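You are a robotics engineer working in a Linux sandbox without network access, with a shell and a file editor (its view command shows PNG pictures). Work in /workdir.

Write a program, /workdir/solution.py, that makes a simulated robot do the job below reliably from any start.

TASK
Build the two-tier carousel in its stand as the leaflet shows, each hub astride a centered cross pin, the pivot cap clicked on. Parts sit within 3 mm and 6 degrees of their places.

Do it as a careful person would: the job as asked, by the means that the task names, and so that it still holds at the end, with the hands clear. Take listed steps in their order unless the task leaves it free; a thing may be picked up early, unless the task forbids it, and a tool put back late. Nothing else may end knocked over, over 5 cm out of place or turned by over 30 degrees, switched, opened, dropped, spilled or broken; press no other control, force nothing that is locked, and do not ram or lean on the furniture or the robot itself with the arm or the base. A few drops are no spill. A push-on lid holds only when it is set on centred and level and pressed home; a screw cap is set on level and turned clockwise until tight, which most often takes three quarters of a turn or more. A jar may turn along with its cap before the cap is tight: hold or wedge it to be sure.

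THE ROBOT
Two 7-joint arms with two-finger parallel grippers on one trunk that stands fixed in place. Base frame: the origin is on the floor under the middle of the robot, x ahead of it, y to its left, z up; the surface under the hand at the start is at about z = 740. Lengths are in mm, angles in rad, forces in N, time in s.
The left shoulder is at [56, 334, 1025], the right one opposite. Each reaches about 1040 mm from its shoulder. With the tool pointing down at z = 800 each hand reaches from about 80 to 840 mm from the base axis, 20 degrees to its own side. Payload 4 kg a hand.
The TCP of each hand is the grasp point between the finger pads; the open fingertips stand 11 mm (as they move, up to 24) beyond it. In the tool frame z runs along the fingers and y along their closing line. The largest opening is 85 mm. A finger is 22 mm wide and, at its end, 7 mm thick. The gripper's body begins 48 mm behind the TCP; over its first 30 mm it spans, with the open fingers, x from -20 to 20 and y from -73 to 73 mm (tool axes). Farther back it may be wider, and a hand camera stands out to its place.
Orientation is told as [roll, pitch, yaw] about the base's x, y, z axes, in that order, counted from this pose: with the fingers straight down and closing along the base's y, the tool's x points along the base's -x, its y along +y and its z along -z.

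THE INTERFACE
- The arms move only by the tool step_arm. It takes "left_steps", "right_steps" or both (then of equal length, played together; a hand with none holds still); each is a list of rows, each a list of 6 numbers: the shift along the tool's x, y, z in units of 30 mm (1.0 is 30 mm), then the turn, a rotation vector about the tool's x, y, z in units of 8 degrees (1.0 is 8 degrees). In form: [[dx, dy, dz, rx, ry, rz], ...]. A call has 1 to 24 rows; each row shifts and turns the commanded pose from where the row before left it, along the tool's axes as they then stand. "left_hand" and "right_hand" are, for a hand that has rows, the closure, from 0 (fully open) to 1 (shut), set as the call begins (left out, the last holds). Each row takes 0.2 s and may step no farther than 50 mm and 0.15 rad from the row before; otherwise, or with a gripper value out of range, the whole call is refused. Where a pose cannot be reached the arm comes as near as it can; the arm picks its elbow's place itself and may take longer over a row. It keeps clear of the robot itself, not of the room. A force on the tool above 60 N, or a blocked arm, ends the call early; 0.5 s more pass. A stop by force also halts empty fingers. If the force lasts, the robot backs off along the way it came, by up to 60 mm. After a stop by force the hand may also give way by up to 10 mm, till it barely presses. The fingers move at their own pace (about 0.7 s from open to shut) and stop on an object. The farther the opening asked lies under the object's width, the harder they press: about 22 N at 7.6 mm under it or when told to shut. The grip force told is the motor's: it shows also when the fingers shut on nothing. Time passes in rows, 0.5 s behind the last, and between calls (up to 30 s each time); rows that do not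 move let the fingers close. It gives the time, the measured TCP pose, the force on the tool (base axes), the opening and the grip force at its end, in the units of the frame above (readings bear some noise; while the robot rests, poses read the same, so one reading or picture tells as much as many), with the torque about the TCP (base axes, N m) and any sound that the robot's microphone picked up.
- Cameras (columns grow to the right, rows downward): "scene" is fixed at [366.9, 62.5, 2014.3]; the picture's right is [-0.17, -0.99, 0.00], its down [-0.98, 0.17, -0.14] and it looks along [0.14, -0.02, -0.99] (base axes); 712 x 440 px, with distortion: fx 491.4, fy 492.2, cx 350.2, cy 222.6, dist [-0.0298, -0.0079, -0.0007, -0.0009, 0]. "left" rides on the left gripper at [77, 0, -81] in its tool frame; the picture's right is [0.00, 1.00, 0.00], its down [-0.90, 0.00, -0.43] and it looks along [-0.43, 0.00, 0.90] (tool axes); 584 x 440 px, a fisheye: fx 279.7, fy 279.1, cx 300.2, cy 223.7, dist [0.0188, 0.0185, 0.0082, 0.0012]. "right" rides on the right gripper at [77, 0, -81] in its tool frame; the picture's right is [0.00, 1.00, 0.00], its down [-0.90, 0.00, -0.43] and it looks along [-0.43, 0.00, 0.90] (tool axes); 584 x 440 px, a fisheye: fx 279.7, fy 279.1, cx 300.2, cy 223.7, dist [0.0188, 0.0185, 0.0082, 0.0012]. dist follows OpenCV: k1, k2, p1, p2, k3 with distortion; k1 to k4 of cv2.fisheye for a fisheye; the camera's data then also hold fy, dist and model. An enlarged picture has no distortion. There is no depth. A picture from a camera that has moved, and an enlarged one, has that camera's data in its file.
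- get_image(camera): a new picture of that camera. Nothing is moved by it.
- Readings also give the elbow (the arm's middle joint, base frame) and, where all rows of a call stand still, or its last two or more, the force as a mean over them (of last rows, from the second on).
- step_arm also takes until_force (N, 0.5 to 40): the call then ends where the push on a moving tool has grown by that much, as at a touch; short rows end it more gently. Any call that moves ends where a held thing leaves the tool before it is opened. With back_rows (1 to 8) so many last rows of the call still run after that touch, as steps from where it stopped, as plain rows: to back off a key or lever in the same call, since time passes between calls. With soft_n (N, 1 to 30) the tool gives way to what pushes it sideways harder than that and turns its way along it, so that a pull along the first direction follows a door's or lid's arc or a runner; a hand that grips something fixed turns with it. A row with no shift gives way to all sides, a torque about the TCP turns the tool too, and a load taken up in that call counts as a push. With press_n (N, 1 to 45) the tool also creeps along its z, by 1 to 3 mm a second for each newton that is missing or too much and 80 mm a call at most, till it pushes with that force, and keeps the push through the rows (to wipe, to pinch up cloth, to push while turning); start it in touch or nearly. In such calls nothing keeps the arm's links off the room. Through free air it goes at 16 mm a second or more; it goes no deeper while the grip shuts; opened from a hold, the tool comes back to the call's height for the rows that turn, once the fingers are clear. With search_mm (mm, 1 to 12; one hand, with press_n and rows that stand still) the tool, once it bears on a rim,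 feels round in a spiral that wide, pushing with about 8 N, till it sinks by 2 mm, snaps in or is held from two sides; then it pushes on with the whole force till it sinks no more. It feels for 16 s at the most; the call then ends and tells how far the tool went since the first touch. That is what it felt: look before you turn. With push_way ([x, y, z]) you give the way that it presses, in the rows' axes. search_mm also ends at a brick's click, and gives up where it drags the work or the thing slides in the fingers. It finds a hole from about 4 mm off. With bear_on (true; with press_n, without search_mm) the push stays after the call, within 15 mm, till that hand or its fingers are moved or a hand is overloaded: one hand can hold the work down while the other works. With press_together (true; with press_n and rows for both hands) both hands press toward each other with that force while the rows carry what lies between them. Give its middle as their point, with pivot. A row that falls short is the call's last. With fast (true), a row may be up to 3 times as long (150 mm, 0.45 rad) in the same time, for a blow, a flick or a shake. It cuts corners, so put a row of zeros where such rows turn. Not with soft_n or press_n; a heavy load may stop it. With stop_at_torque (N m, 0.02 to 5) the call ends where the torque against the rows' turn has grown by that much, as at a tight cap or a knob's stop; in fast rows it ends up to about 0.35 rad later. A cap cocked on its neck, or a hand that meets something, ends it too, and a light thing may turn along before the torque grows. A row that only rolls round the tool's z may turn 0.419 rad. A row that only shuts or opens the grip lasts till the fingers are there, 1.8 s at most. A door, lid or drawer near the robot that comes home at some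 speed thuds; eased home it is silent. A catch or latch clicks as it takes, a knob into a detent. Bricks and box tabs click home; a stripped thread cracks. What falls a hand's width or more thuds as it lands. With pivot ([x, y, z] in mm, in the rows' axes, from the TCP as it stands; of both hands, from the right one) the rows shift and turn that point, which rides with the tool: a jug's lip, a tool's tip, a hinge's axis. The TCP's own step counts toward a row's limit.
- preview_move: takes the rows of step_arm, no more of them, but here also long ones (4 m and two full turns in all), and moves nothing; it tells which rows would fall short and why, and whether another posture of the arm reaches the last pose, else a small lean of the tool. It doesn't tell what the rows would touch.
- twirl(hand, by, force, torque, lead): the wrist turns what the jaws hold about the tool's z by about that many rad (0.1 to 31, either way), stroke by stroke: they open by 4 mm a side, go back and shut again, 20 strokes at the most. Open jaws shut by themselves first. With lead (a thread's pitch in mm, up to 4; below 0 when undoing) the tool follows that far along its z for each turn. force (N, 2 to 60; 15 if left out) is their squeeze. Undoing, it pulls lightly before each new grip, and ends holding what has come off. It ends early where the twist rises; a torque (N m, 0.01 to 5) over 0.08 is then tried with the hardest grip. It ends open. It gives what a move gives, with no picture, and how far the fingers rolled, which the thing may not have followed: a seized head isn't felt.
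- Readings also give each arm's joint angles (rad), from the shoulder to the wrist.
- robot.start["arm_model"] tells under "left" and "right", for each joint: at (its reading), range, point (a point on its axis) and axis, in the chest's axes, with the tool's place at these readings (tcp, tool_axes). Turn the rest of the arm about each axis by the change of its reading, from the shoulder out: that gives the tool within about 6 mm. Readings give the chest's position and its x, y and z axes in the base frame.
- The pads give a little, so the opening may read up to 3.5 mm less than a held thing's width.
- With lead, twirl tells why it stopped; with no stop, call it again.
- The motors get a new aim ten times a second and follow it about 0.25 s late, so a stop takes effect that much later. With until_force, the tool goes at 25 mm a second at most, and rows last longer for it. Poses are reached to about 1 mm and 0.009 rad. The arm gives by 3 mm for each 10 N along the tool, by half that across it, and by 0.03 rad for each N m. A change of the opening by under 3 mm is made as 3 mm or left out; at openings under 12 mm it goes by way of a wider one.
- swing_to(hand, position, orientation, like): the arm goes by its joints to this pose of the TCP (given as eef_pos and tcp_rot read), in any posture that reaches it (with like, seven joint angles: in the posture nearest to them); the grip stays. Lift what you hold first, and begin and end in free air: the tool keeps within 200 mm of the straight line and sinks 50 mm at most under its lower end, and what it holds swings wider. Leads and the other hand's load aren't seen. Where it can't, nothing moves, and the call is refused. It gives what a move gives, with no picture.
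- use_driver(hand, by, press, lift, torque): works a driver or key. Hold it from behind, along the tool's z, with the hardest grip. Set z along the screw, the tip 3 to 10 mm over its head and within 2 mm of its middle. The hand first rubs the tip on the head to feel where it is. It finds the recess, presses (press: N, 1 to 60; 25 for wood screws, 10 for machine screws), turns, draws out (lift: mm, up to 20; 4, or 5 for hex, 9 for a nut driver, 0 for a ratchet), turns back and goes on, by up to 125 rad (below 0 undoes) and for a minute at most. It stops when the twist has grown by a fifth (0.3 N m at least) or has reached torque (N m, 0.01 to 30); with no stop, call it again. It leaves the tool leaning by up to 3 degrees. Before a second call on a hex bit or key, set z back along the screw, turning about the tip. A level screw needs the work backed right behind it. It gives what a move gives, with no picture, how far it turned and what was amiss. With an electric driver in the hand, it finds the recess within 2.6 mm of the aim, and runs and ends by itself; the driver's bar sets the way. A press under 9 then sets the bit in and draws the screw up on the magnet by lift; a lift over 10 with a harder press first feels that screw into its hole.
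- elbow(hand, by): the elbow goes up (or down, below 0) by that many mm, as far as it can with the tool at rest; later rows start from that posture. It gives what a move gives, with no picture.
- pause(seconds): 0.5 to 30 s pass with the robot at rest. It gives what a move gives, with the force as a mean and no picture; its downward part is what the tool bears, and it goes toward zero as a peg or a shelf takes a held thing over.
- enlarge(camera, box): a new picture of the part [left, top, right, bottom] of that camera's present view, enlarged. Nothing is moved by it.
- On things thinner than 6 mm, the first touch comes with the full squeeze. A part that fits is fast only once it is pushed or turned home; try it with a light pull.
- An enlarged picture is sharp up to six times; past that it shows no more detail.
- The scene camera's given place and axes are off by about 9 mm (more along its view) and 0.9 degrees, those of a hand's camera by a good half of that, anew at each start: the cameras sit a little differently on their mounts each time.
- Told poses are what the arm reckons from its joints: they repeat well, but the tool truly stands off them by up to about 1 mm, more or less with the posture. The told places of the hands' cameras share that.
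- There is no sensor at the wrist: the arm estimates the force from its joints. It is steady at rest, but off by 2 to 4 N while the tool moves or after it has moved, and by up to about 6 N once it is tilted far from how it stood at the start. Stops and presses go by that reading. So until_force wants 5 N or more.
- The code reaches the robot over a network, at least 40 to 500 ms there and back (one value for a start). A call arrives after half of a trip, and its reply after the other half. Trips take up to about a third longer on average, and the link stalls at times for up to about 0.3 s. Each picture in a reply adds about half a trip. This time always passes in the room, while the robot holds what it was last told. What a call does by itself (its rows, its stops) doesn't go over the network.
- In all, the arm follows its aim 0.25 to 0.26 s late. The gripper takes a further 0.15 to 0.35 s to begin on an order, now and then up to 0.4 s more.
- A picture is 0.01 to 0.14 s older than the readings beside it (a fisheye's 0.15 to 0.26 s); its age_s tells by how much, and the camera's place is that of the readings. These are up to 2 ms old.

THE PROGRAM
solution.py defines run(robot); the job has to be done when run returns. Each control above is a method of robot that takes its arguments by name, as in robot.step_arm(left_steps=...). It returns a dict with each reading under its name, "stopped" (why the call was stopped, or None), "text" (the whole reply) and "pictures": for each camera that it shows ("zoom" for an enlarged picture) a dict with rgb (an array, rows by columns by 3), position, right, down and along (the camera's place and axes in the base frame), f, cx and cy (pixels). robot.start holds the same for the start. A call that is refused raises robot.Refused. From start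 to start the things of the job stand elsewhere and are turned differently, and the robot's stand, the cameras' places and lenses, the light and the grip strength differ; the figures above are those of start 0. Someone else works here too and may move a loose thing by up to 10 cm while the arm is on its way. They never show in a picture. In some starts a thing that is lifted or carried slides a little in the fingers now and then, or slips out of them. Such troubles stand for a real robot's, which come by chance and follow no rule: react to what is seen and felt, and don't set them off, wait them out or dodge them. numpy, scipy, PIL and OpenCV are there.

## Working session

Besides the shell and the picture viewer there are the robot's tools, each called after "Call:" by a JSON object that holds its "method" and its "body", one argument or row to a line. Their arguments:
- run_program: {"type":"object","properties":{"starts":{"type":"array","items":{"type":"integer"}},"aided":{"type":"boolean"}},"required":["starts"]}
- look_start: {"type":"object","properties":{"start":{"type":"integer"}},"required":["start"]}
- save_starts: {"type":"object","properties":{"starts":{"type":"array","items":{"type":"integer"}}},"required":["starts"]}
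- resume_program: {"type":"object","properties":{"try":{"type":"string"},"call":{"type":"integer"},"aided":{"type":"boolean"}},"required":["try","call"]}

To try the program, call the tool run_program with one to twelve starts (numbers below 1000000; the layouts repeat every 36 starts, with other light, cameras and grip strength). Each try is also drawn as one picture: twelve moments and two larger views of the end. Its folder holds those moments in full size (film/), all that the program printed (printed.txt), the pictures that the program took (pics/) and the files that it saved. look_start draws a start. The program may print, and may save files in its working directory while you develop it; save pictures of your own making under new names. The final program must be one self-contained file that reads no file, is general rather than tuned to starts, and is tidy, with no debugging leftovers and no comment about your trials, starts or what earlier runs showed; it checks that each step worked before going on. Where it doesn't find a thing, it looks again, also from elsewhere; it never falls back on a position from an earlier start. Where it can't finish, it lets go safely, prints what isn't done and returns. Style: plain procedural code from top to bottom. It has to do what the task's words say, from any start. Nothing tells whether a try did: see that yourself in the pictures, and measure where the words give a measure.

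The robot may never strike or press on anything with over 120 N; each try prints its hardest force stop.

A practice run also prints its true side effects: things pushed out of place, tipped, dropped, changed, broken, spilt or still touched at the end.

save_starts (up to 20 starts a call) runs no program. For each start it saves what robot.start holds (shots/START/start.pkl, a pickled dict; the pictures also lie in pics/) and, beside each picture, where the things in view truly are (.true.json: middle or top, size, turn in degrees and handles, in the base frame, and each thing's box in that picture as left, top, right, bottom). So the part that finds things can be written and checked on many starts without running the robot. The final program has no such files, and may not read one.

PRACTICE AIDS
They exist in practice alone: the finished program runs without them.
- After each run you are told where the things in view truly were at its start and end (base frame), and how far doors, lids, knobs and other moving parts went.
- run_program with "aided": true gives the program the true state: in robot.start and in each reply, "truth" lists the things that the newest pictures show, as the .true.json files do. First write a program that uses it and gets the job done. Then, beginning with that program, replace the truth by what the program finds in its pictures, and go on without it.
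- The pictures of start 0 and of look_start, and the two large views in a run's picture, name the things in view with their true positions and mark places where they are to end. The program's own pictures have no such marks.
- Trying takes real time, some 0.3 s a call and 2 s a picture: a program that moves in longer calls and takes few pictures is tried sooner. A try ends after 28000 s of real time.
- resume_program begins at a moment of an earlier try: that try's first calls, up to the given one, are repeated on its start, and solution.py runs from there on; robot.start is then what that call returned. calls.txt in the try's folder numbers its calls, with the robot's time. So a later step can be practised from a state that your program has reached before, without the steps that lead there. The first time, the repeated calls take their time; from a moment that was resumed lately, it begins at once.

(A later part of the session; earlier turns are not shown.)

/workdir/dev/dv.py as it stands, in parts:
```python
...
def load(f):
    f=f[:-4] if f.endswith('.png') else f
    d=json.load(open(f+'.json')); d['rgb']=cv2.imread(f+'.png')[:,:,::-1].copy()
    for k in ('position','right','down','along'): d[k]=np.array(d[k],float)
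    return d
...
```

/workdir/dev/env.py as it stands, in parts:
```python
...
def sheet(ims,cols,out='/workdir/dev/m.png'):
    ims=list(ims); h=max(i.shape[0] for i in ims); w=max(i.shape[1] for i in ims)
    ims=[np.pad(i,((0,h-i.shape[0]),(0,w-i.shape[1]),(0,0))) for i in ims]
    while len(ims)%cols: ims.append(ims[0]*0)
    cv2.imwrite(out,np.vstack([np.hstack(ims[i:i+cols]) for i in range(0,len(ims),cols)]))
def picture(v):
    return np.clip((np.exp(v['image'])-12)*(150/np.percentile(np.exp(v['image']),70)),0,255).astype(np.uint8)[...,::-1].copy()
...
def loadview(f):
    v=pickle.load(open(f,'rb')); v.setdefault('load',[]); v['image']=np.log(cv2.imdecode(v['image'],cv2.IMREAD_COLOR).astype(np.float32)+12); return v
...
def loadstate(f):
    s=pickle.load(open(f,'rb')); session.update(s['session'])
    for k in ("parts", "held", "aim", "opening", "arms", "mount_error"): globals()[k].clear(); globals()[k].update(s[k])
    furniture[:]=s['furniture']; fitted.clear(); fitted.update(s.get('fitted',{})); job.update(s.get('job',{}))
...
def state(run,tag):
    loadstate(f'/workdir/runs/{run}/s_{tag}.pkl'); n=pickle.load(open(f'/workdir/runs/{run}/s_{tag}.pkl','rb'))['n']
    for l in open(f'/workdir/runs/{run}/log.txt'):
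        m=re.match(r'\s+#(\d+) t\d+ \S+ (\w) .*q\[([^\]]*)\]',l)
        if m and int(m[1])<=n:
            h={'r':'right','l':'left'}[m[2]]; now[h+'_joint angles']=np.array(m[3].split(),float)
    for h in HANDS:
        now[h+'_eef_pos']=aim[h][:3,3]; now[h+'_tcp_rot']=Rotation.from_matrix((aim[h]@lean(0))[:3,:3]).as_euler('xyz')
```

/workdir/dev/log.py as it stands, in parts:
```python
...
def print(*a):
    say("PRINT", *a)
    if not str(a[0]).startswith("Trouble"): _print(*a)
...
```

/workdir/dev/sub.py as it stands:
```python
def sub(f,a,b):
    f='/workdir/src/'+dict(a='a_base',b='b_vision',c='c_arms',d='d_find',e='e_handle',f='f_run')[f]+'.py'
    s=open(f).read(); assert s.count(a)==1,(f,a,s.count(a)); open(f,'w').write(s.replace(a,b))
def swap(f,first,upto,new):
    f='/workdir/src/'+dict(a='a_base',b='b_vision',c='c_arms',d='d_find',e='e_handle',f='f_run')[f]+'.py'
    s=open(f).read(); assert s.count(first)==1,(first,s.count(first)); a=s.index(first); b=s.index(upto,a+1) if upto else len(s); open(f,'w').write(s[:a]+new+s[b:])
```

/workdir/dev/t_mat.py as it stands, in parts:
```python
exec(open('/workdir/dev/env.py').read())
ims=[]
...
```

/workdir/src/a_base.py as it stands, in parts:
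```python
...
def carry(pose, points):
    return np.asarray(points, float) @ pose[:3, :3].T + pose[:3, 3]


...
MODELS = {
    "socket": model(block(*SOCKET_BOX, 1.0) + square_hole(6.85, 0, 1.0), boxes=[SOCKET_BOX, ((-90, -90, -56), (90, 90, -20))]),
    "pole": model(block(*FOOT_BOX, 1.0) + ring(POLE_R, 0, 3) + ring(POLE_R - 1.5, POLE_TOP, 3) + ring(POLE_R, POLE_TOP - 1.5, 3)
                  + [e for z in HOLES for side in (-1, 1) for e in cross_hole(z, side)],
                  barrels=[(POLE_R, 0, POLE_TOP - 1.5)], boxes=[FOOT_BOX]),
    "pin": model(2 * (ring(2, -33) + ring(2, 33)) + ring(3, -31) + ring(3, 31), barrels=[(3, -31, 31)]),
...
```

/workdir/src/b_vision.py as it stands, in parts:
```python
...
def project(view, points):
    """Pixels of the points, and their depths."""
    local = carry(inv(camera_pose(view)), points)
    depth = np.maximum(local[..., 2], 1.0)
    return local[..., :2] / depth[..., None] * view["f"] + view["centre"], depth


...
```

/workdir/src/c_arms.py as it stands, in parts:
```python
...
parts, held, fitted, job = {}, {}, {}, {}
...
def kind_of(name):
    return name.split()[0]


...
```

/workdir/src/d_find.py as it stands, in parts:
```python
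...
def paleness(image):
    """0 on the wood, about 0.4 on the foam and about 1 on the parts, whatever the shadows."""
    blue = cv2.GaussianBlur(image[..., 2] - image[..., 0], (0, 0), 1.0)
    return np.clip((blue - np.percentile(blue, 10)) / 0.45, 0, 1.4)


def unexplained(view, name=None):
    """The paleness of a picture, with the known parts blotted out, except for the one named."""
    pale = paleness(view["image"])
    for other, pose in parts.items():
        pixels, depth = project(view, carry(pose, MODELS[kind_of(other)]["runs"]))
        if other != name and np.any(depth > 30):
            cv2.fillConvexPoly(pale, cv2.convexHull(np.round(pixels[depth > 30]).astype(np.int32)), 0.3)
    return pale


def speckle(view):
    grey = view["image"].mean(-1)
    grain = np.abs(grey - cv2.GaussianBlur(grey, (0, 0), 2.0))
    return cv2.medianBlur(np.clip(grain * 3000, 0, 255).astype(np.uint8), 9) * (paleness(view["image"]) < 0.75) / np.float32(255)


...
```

```bash
cd /workdir && for s in 72 74 77 84 90; do echo "#### $s"; grep "SLIP" runs/033_start$s/log.txt | cut -c1-130; sed -n '/===== cap/,$p' runs/033_start$s/log.txt | grep "DROP\|REFOUND\|TROUBLE" | cut -c1-110 | awk '{ if ($1=="REFOUND") r=$0; else if ($1=="TROUBLE") {print "   ",r," | ",substr($0,12); r=""} else {if (r) print "   ",r; r=""; print} }' | uniq -c | head -32; done
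```

```text
#### 72
      1 DROP cap [ 656.48  -64.12 1070.77] rpy [ -0.16  -1.08 103.3 ]
      1     REFOUND cap [ 498.72 -177.85  762.  ] rpy [ 129.48    0.   -140.42]  |  hover the cap is not where it was
      1     REFOUND cap [694.37 -83.33 773.5 ] rpy [90.   -0.   65.27]  |  hover neither hand can take the cap to its place
      1     REFOUND cap [ 702.09 -105.17  773.49] rpy [ 90.    -0.   158.66]  |  hover the cap is not where it was
      1     REFOUND cap [722.86 -88.73 761.88] rpy [129.49   0.   -55.85]  |  hover neither hand can take the cap to its place
      1     REFOUND cap [699.35 -83.71 773.48] rpy [89.99 -0.   44.3 ]  |  hover neither hand can take the cap to its place
      1     REFOUND cap [721.5  -97.4  761.91] rpy [ 129.49    0.   -146.99]  |  hover neither hand can take the cap to its place
      1     REFOUND cap [ 707.8  -102.92  753.46] rpy [ 90.    -0.   146.09]  |  hover neither hand can take the cap to its place
      1     REFOUND cap [704.54 -93.29 781.9 ] rpy [129.43   0.01  63.65]
      1 DROP cap [ 464.03 -419.08 1390.  ] rpy [-126.75   35.98  -24.5 ]
      1     REFOUND cap [565.35 -84.15 739.91] rpy [-0.    0.   22.92]  |  hover neither hand can take the cap to its place
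      1     REFOUND cap [ 373.54 -198.08  762.15] rpy [129.49   0.    79.6 ]  |  hover the cap is not where it was
      1     REFOUND cap [ 398.92 -178.35  773.64] rpy [89.99 -0.   -4.81]  |  hover the cap is not where it was
      1     REFOUND cap [ 725.   -156.07  773.47] rpy [90.   -0.    5.94]  |  hover the cap is not where it was
      1     REFOUND cap [ 733.22 -155.42  773.56] rpy [90.   -0.    3.18]  |  hover the cap is not where it was
      1     REFOUND cap [ 743.69 -165.81  761.92] rpy [129.49   0.   -16.73]  |  hover neither hand can take the cap to its place
      1     REFOUND cap [691.7  -79.85 773.58] rpy [ 90.01   0.   179.66]  |  hover the cap is not where it was
      1     REFOUND cap [ 742.09 -159.46  753.53] rpy [90.   -0.    5.87]  |  hover neither hand can take the cap to its place
      1     REFOUND cap [ 684.04 -265.03  781.94] rpy [129.49  -0.   144.24]  |  hover the cap is not where it was
      1     REFOUND cap [ 385.58 -184.02  753.61] rpy [89.99 -0.   -4.84]  |  hover the cap is not where it was
      1     REFOUND cap [ 747.11 -158.97  753.56] rpy [90.01  0.    3.34]  |  hover neither hand can take the cap to its place
      1     REFOUND cap [ 747.09 -158.97  753.56] rpy [90.01  0.    3.45]  |  hover neither hand can take the cap to its place
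#### 74
      1 DROP cap [ 659.8  -386.56  963.75] rpy [ -3.8    1.31 144.15]
      1     REFOUND cap [ 652.31 -361.38  760.  ] rpy [ 0.  -0.  57.3]
      1 DROP cap [ 639.98 -253.37  998.82] rpy [ 0.47 -0.39 80.08]
      1     REFOUND cap [ 659.05 -230.08  759.99] rpy [ -0.01  -0.   160.43]
      1 DROP cap [ 619.92 -160.92  962.11] rpy [ -5.24  -7.67 155.55]
      1     REFOUND cap [541.86  -3.92 753.41] rpy [  89.96    0.   -142.73]  |  hover neither hand can take the cap to its place
      1     REFOUND cap [542.49  -3.88 753.62] rpy [  89.96   -0.   -142.72]  |  hover neither hand can take the cap to its place
      1     REFOUND cap [542.44  -3.99 753.66] rpy [  89.97    0.   -142.71]  |  hover neither hand can take the cap to its place
      1     REFOUND cap [542.44  -4.   753.66] rpy [  89.97   -0.   -142.74]  |  hover neither hand can take the cap to its place
      1     REFOUND cap [542.43  -3.99 753.66] rpy [  89.97   -0.   -142.67]  |  hover neither hand can take the cap to its place
      1     REFOUND cap [542.44  -3.99 753.66] rpy [  89.97   -0.   -142.74]  |  hover neither hand can take the cap to its place
      1     REFOUND cap [542.44  -3.98 753.66] rpy [  89.97   -0.   -142.76]  |  hover neither hand can take the cap to its place
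      1     REFOUND cap [542.45  -3.99 753.66] rpy [  89.97   -0.   -142.68]  |  hover neither hand can take the cap to its place
      1     REFOUND cap [542.65  -3.99 753.6 ] rpy [  89.97   -0.   -142.71]  |  hover neither hand can take the cap to its place
      1     REFOUND cap [583.97  83.23 753.47] rpy [ 90.02  -0.   -53.43]  |  hover neither hand can take the cap to its place
      1     REFOUND cap [539.7  -20.52 773.37] rpy [  90.02    0.   -141.58]  |  hover neither hand can take the cap to its place
      1     REFOUND cap [614.33  81.89 762.11] rpy [129.51  -0.01 -57.18]  |  hover neither hand can take the cap to its place
#### 77
      1 DROP cap [ 792.58 -350.63  953.7 ] rpy [-5.71 -5.89 78.98]
      1     REFOUND cap [ 786.   -312.92  760.04] rpy [ -0.    -0.01 171.89]
      1 DROP cap [ 722.79 -165.88  997.  ] rpy [  -0.43   -0.05 -168.43]
      1     REFOUND cap [ 578.94 -206.24  753.57] rpy [90.01  0.   88.64]
      1 DROP cap [ 561.17  230.25 1000.2 ] rpy [ 73.67  56.91 160.67]
      1     REFOUND cap [639.83 336.48 773.47] rpy [  90.04    0.   -109.9 ]  |  hover the cap is not where it was
      1     REFOUND cap [638.85 341.32 753.52] rpy [  90.02    0.   -110.41]  |  hover neither hand can take the cap to its place
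      1     REFOUND cap [638.81 341.32 753.51] rpy [  90.02    0.   -110.38]  |  hover neither hand can take the cap to its place
      1     REFOUND cap [639.24 341.11 753.49] rpy [  90.      0.   -110.65]  |  hover neither hand can take the cap to its place
      1     REFOUND cap [426.69 338.63 773.52] rpy [ 90.     0.   -17.59]  |  hover the cap is not where it was
      1     REFOUND cap [451.39 432.84 761.96] rpy [ 129.49    0.   -169.39]  |  hover the cap is not where it was
      1     REFOUND cap [426.97 338.61 773.51] rpy [ 90.    -0.   -17.39]  |  hover the cap is not where it was
      1     REFOUND cap [411.67 316.65 773.51] rpy [ 90.    -0.   142.06]  |  hover the cap is not where it was
      1     REFOUND cap [638.14 341.95 753.48] rpy [  89.89    0.   -109.98]
      1 DROP cap [ 700.82  172.06 1153.84] rpy [ 26.48  58.07 149.85]
      1     REFOUND cap [534.96 261.48 753.59] rpy [  90.01   -0.   -179.66]  |  hover the cap is not where it was
      1     REFOUND cap [595.33   4.42 753.53] rpy [ 90.    -0.   113.84]  |  hover neither hand can take the cap to its place
      1     REFOUND cap [379.43 376.73 773.53] rpy [ 90.     0.   -43.48]  |  hover the cap is not where it was
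      1     REFOUND cap [324.76 292.06 753.54] rpy [ 90.    -0.   -44.13]  |  hover the cap is not where it was
      1     REFOUND cap [711.68 343.77 761.94] rpy [129.49  -0.   111.47]  |  hover neither hand can take the cap to its place
      1     REFOUND cap [378.68 374.45 773.56] rpy [ 90.     0.   -48.62]  |  hover the cap is not where it was
      1     REFOUND cap [304.13 474.05 753.55] rpy [90.    0.   33.08]  |  hover the cap is not where it was
      1     REFOUND cap [318.74 248.49 762.01] rpy [ 129.49   -0.   -157.5 ]  |  hover the cap is not where it was
      1     REFOUND cap [318.9  248.41 762.01] rpy [ 129.49   -0.   -157.56]  |  hover the cap is not where it was
      1     REFOUND cap [320.21 278.26 761.96] rpy [ 129.49    0.   -169.49]  |  hover the cap is not where it was
      1     REFOUND cap [319.12 248.47 762.03] rpy [ 129.49   -0.   -156.69]  |  hover the cap is not where it was
      1     REFOUND cap [333.38 268.63 781.99] rpy [129.49   0.    -9.65]  |  hover the cap is not where it was
#### 84
      1 DROP cap [ 577.64 -112.95 1066.13] rpy [ -0.49  -0.7  102.85]
      1       |  search a cap is not to be found
#### 90
      1 DROP cap [ 724.11 -417.32  956.69] rpy [-16.94  -5.23 163.05]
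      1     REFOUND cap [ 565.98 -342.54  761.95] rpy [129.49  -0.   160.29]  |  hover the cap is not where it was
      1     REFOUND cap [ 379.89 -433.96  753.56] rpy [90.   -0.   91.06]  |  hover the cap is not where it was
      1     REFOUND cap [ 377.09 -433.05  753.57] rpy [90.    0.   89.63]  |  hover the cap is not where it was
      1     REFOUND cap [ 558.05 -344.55  753.61] rpy [ 89.96  -0.   134.69]
      1 DROP cap [ 663.34   44.7  1160.9 ] rpy [-46.76  35.65  35.32]
      1     REFOUND cap [803.43  66.66 781.88] rpy [129.49  -0.   176.5 ]  |  hover neither hand can take the cap to its place
      1     REFOUND cap [561.37 -66.44 761.92] rpy [129.49  -0.   159.54]  |  hover neither hand can take the cap to its place
      1     REFOUND cap [ 597.08 -393.97  753.57] rpy [  90.      0.   -153.26]
      1 DROP cap [590.65  37.84 975.47] rpy [ 45.3    3.6  160.82]
      1     REFOUND cap [637.02  -5.73 761.93] rpy [ 129.41   -0.   -122.14]  |  hover neither hand can take the cap to its place
      1     REFOUND cap [637.14  -5.9  761.94] rpy [ 129.41   -0.01 -122.24]  |  hover neither hand can take the cap to its place
      1     REFOUND cap [637.21  -5.94 761.95] rpy [ 129.41   -0.01 -122.24]  |  hover neither hand can take the cap to its place
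      1     REFOUND cap [637.15  -5.98 761.97] rpy [ 129.41   -0.   -122.24]  |  hover neither hand can take the cap to its place
      1     REFOUND cap [637.24  -5.91 761.95] rpy [ 129.41   -0.01 -122.24]  |  hover neither hand can take the cap to its place
      1     REFOUND cap [637.14  -5.97 761.97] rpy [ 129.41   -0.   -122.23]  |  hover neither hand can take the cap to its place
      1     REFOUND cap [637.2   -5.94 761.93] rpy [ 129.41   -0.   -122.21]  |  hover neither hand can take the cap to its place
      1     REFOUND cap [637.24  -5.89 761.95] rpy [ 129.41   -0.01 -122.25]  |  hover neither hand can take the cap to its place
      1     REFOUND cap [637.16  -5.97 761.97] rpy [ 129.41   -0.   -122.22]  |  hover neither hand can take the cap to its place
      1     REFOUND cap [412.46  -4.17 753.59] rpy [  90.     -0.   -176.11]  |  hover the cap is not where it was
      1     REFOUND cap [408.62   2.56 773.57] rpy [90.    0.   89.59]  |  hover neither hand can take the cap to its place
      1     REFOUND cap [413.22  -3.01 753.59] rpy [  90.01    0.   -178.24]  |  hover the cap is not where it was
```

```bash
cd /workdir && python3 - <<'E'
import cv2,glob,numpy as np
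ims=[]
for s in (72,74,77,82,84,90):
    im=cv2.imread(sorted(glob.glob(f'/workdir/runs/033_start{s}/film/*'))[-1]); ims.append(im)
print(ims[0].shape)
cv2.imwrite('/workdir/dev/m.png',np.vstack([np.hstack(ims[i:i+2]) for i in (0,2,4)]))
E
```

```text
(400, 640, 3)
```

View /workdir/dev/m.png

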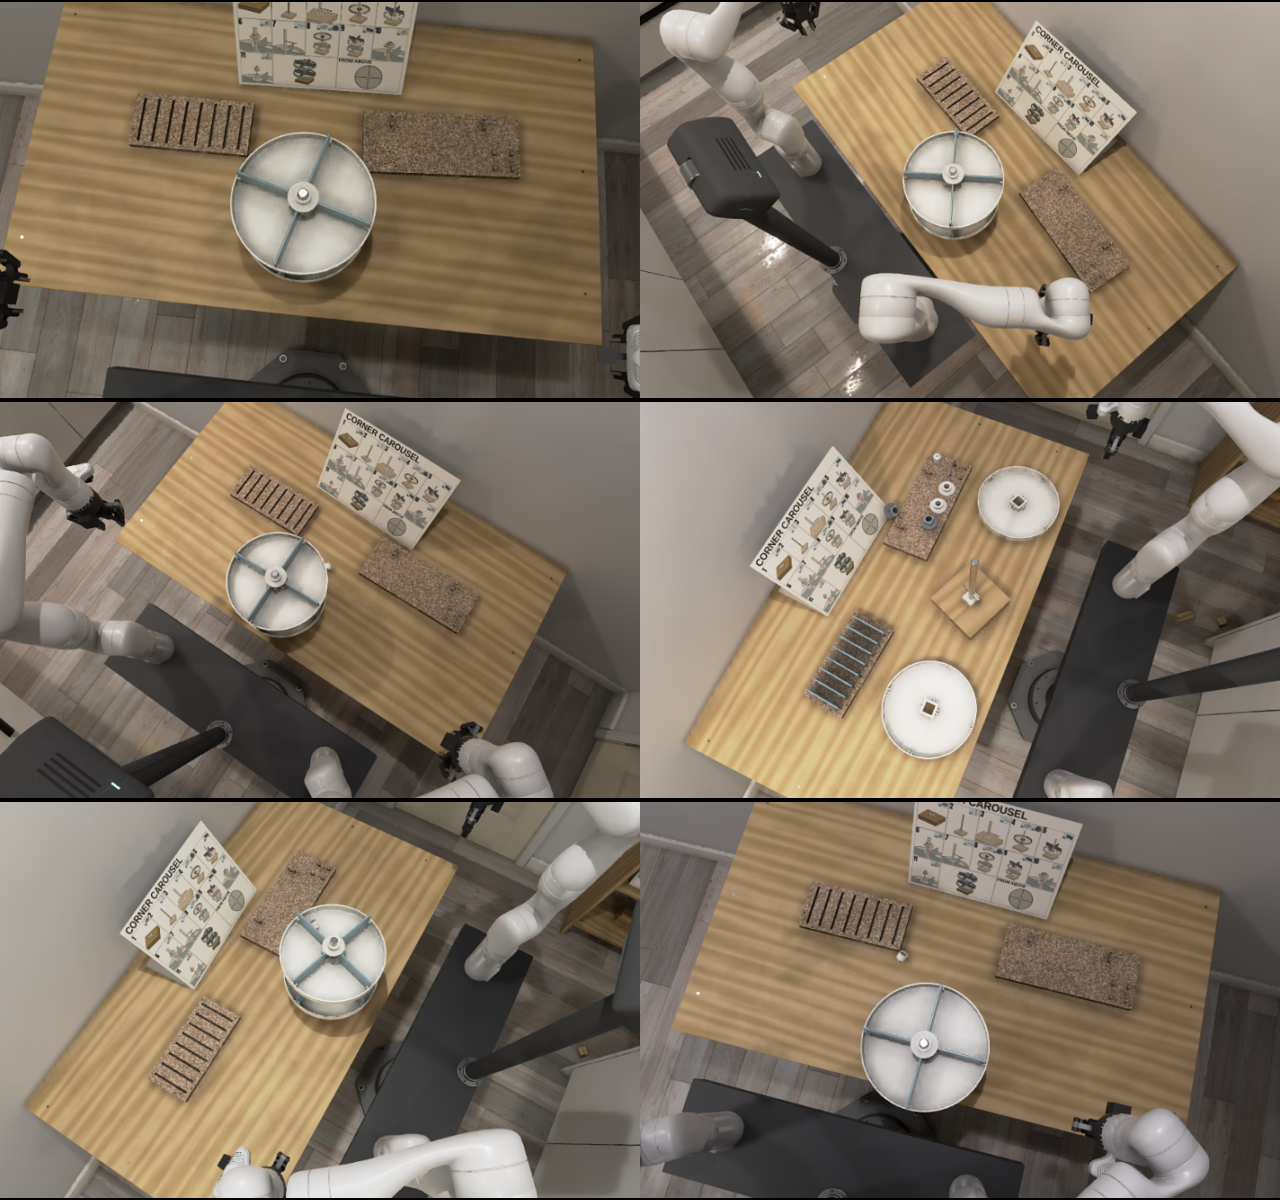

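```bash
cd /workdir && cat > dev/t_false.py <<'E'
exec(open('/workdir/dev/env.py').read())
ims=[]
for run,k in (('033_start72',(0,1,2)),('033_start77',(12,13,14)),('033_start84',(0,1,2))):
    loadstate(f'/workdir/runs/{run}/s_collar2.pkl'); parts.pop('cap')
    n0=pickle.load(open(f'/workdir/runs/{run}/s_collar2.pkl','rb'))['n']
    fs=[f for f in sorted(glob.glob(f'/workdir/runs/{run}/v*.pkl')) if int(f[-8:-4])>n0]
    big=[]
    for f in fs:
        v=pickle.load(open(f,'rb'))
        if v['f']<340: big.append(f)
        if len(big)>max(k): break
    for i in k:
        v=loadview(big[i]); a=picture(v); b=np.dstack([np.clip(unexplained(v)*200,0,255).astype(np.uint8)]*3)
        im=cv2.resize(np.hstack([a,b]),None,fx=0.45,fy=0.45,interpolation=cv2.INTER_AREA); cv2.putText(im,run+big[i][-9:-4],(3,12),0,0.42,(0,255,255),1); ims.append(im)
sheet(ims,3)
E
python3 dev/t_false.py
```

```text
(no output)
```

View /workdir/dev/m.png

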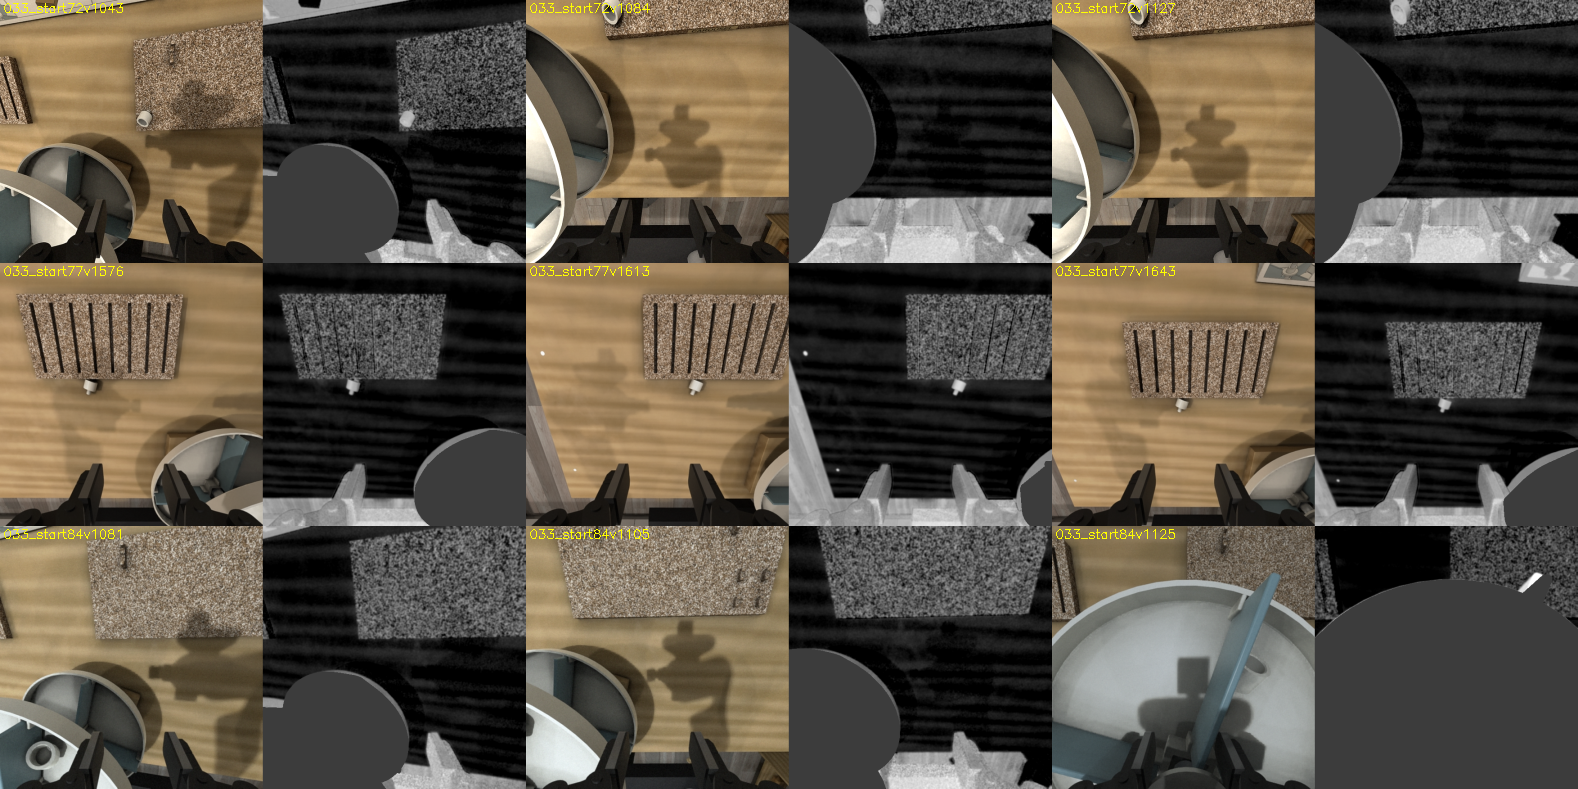

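```bash
cd /workdir && cp -r src src_old033 && python3 - <<'E'
exec(open('/workdir/dev/sub.py').read())
swap('d','def unexplained(view, name=None):','def speckle','''def clutter(view, bare, scale):
    """About 1 where edges or another colour show something on the bare floor of a tray, and 0 elsewhere. scale is in pixels a mm."""
    image = cv2.GaussianBlur(view["image"], (0, 0), max(0.9, 0.6 * scale))
    blue = image[..., 2] - image[..., 0]
    marked = (np.hypot(*np.gradient(image.mean(-1))) * scale > 0.025) | (blue > np.median(blue[bare]) + 0.12)
    disc = cv2.getStructuringElement(cv2.MORPH_ELLIPSE, (int(16 * scale) | 1,) * 2)
    return cv2.morphologyEx(np.float32(marked & bare), cv2.MORPH_CLOSE, disc)


def unexplained(view, name=None):
    """The paleness of a picture, with the known parts blotted out, except for the one named. After a mishap the trays show their clutter."""
    pale, bare, scale = paleness(view["image"]), np.zeros(view["image"].shape[:2], np.uint8), 1.0
    for other, pose in sorted(parts.items(), key=lambda part: part[1][2, 3]):
        pixels, depth = project(view, carry(pose, MODELS[kind_of(other)]["runs"]))
        pixels, is_tray = np.round(pixels[depth.min(1) > 30]).astype(np.int32), kind_of(other) == "tray"
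        if other != name and len(pixels):
            hull = cv2.convexHull(pixels.reshape(-1, 2))
            scale = view["f"] / np.median(depth) if is_tray and np.median(depth) > 100 else scale
            cv2.fillConvexPoly(pale, hull, 0.3)
            cv2.fillConvexPoly(bare, hull, int(is_tray))
            cv2.polylines(bare, pixels, False, 0, math.ceil(7 * scale))
    return np.where(bare, clutter(view, bare > 0, scale), pale) if job.get("upset") and bare.any() else pale


''')
E
cat > dev/t_clut.py <<'E'
exec(open('/workdir/dev/env.py').read())
ims=[]
def bigs(run,n0,count):
    out=[]
    for f in sorted(glob.glob(f'/workdir/runs/{run}/v*.pkl')):
        if int(f[-8:-4])>n0 and pickle.load(open(f,'rb'))['f']<340: out.append(f)
        if len(out)>=count: break
    return out
for run,tag,n0,ks in (('032_start39','pole',170,(0,1,2,3,4)),('033_start84','collar2',1060,(0,3,4,5,6)),('032_start36','pole',1080,(0,1,2,3,4))):
    loadstate(f'/workdir/runs/{run}/s_{tag}.pkl'); parts.pop('cap'); job['upset']=True
    big=bigs(run,n0,max(ks)+1)
    for i in ks:
        v=loadview(big[i]); a=picture(v); b=np.dstack([np.clip(unexplained(v)*200,0,255).astype(np.uint8)]*3)
        im=cv2.resize(np.hstack([a,b]),None,fx=0.45,fy=0.45,interpolation=cv2.INTER_AREA); cv2.putText(im,run+big[i][-9:-4],(3,12),0,0.42,(0,255,255),1); ims.append(im)
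sheet(ims,3)
E
python3 dev/t_clut.py
```

```text
(no output)
```

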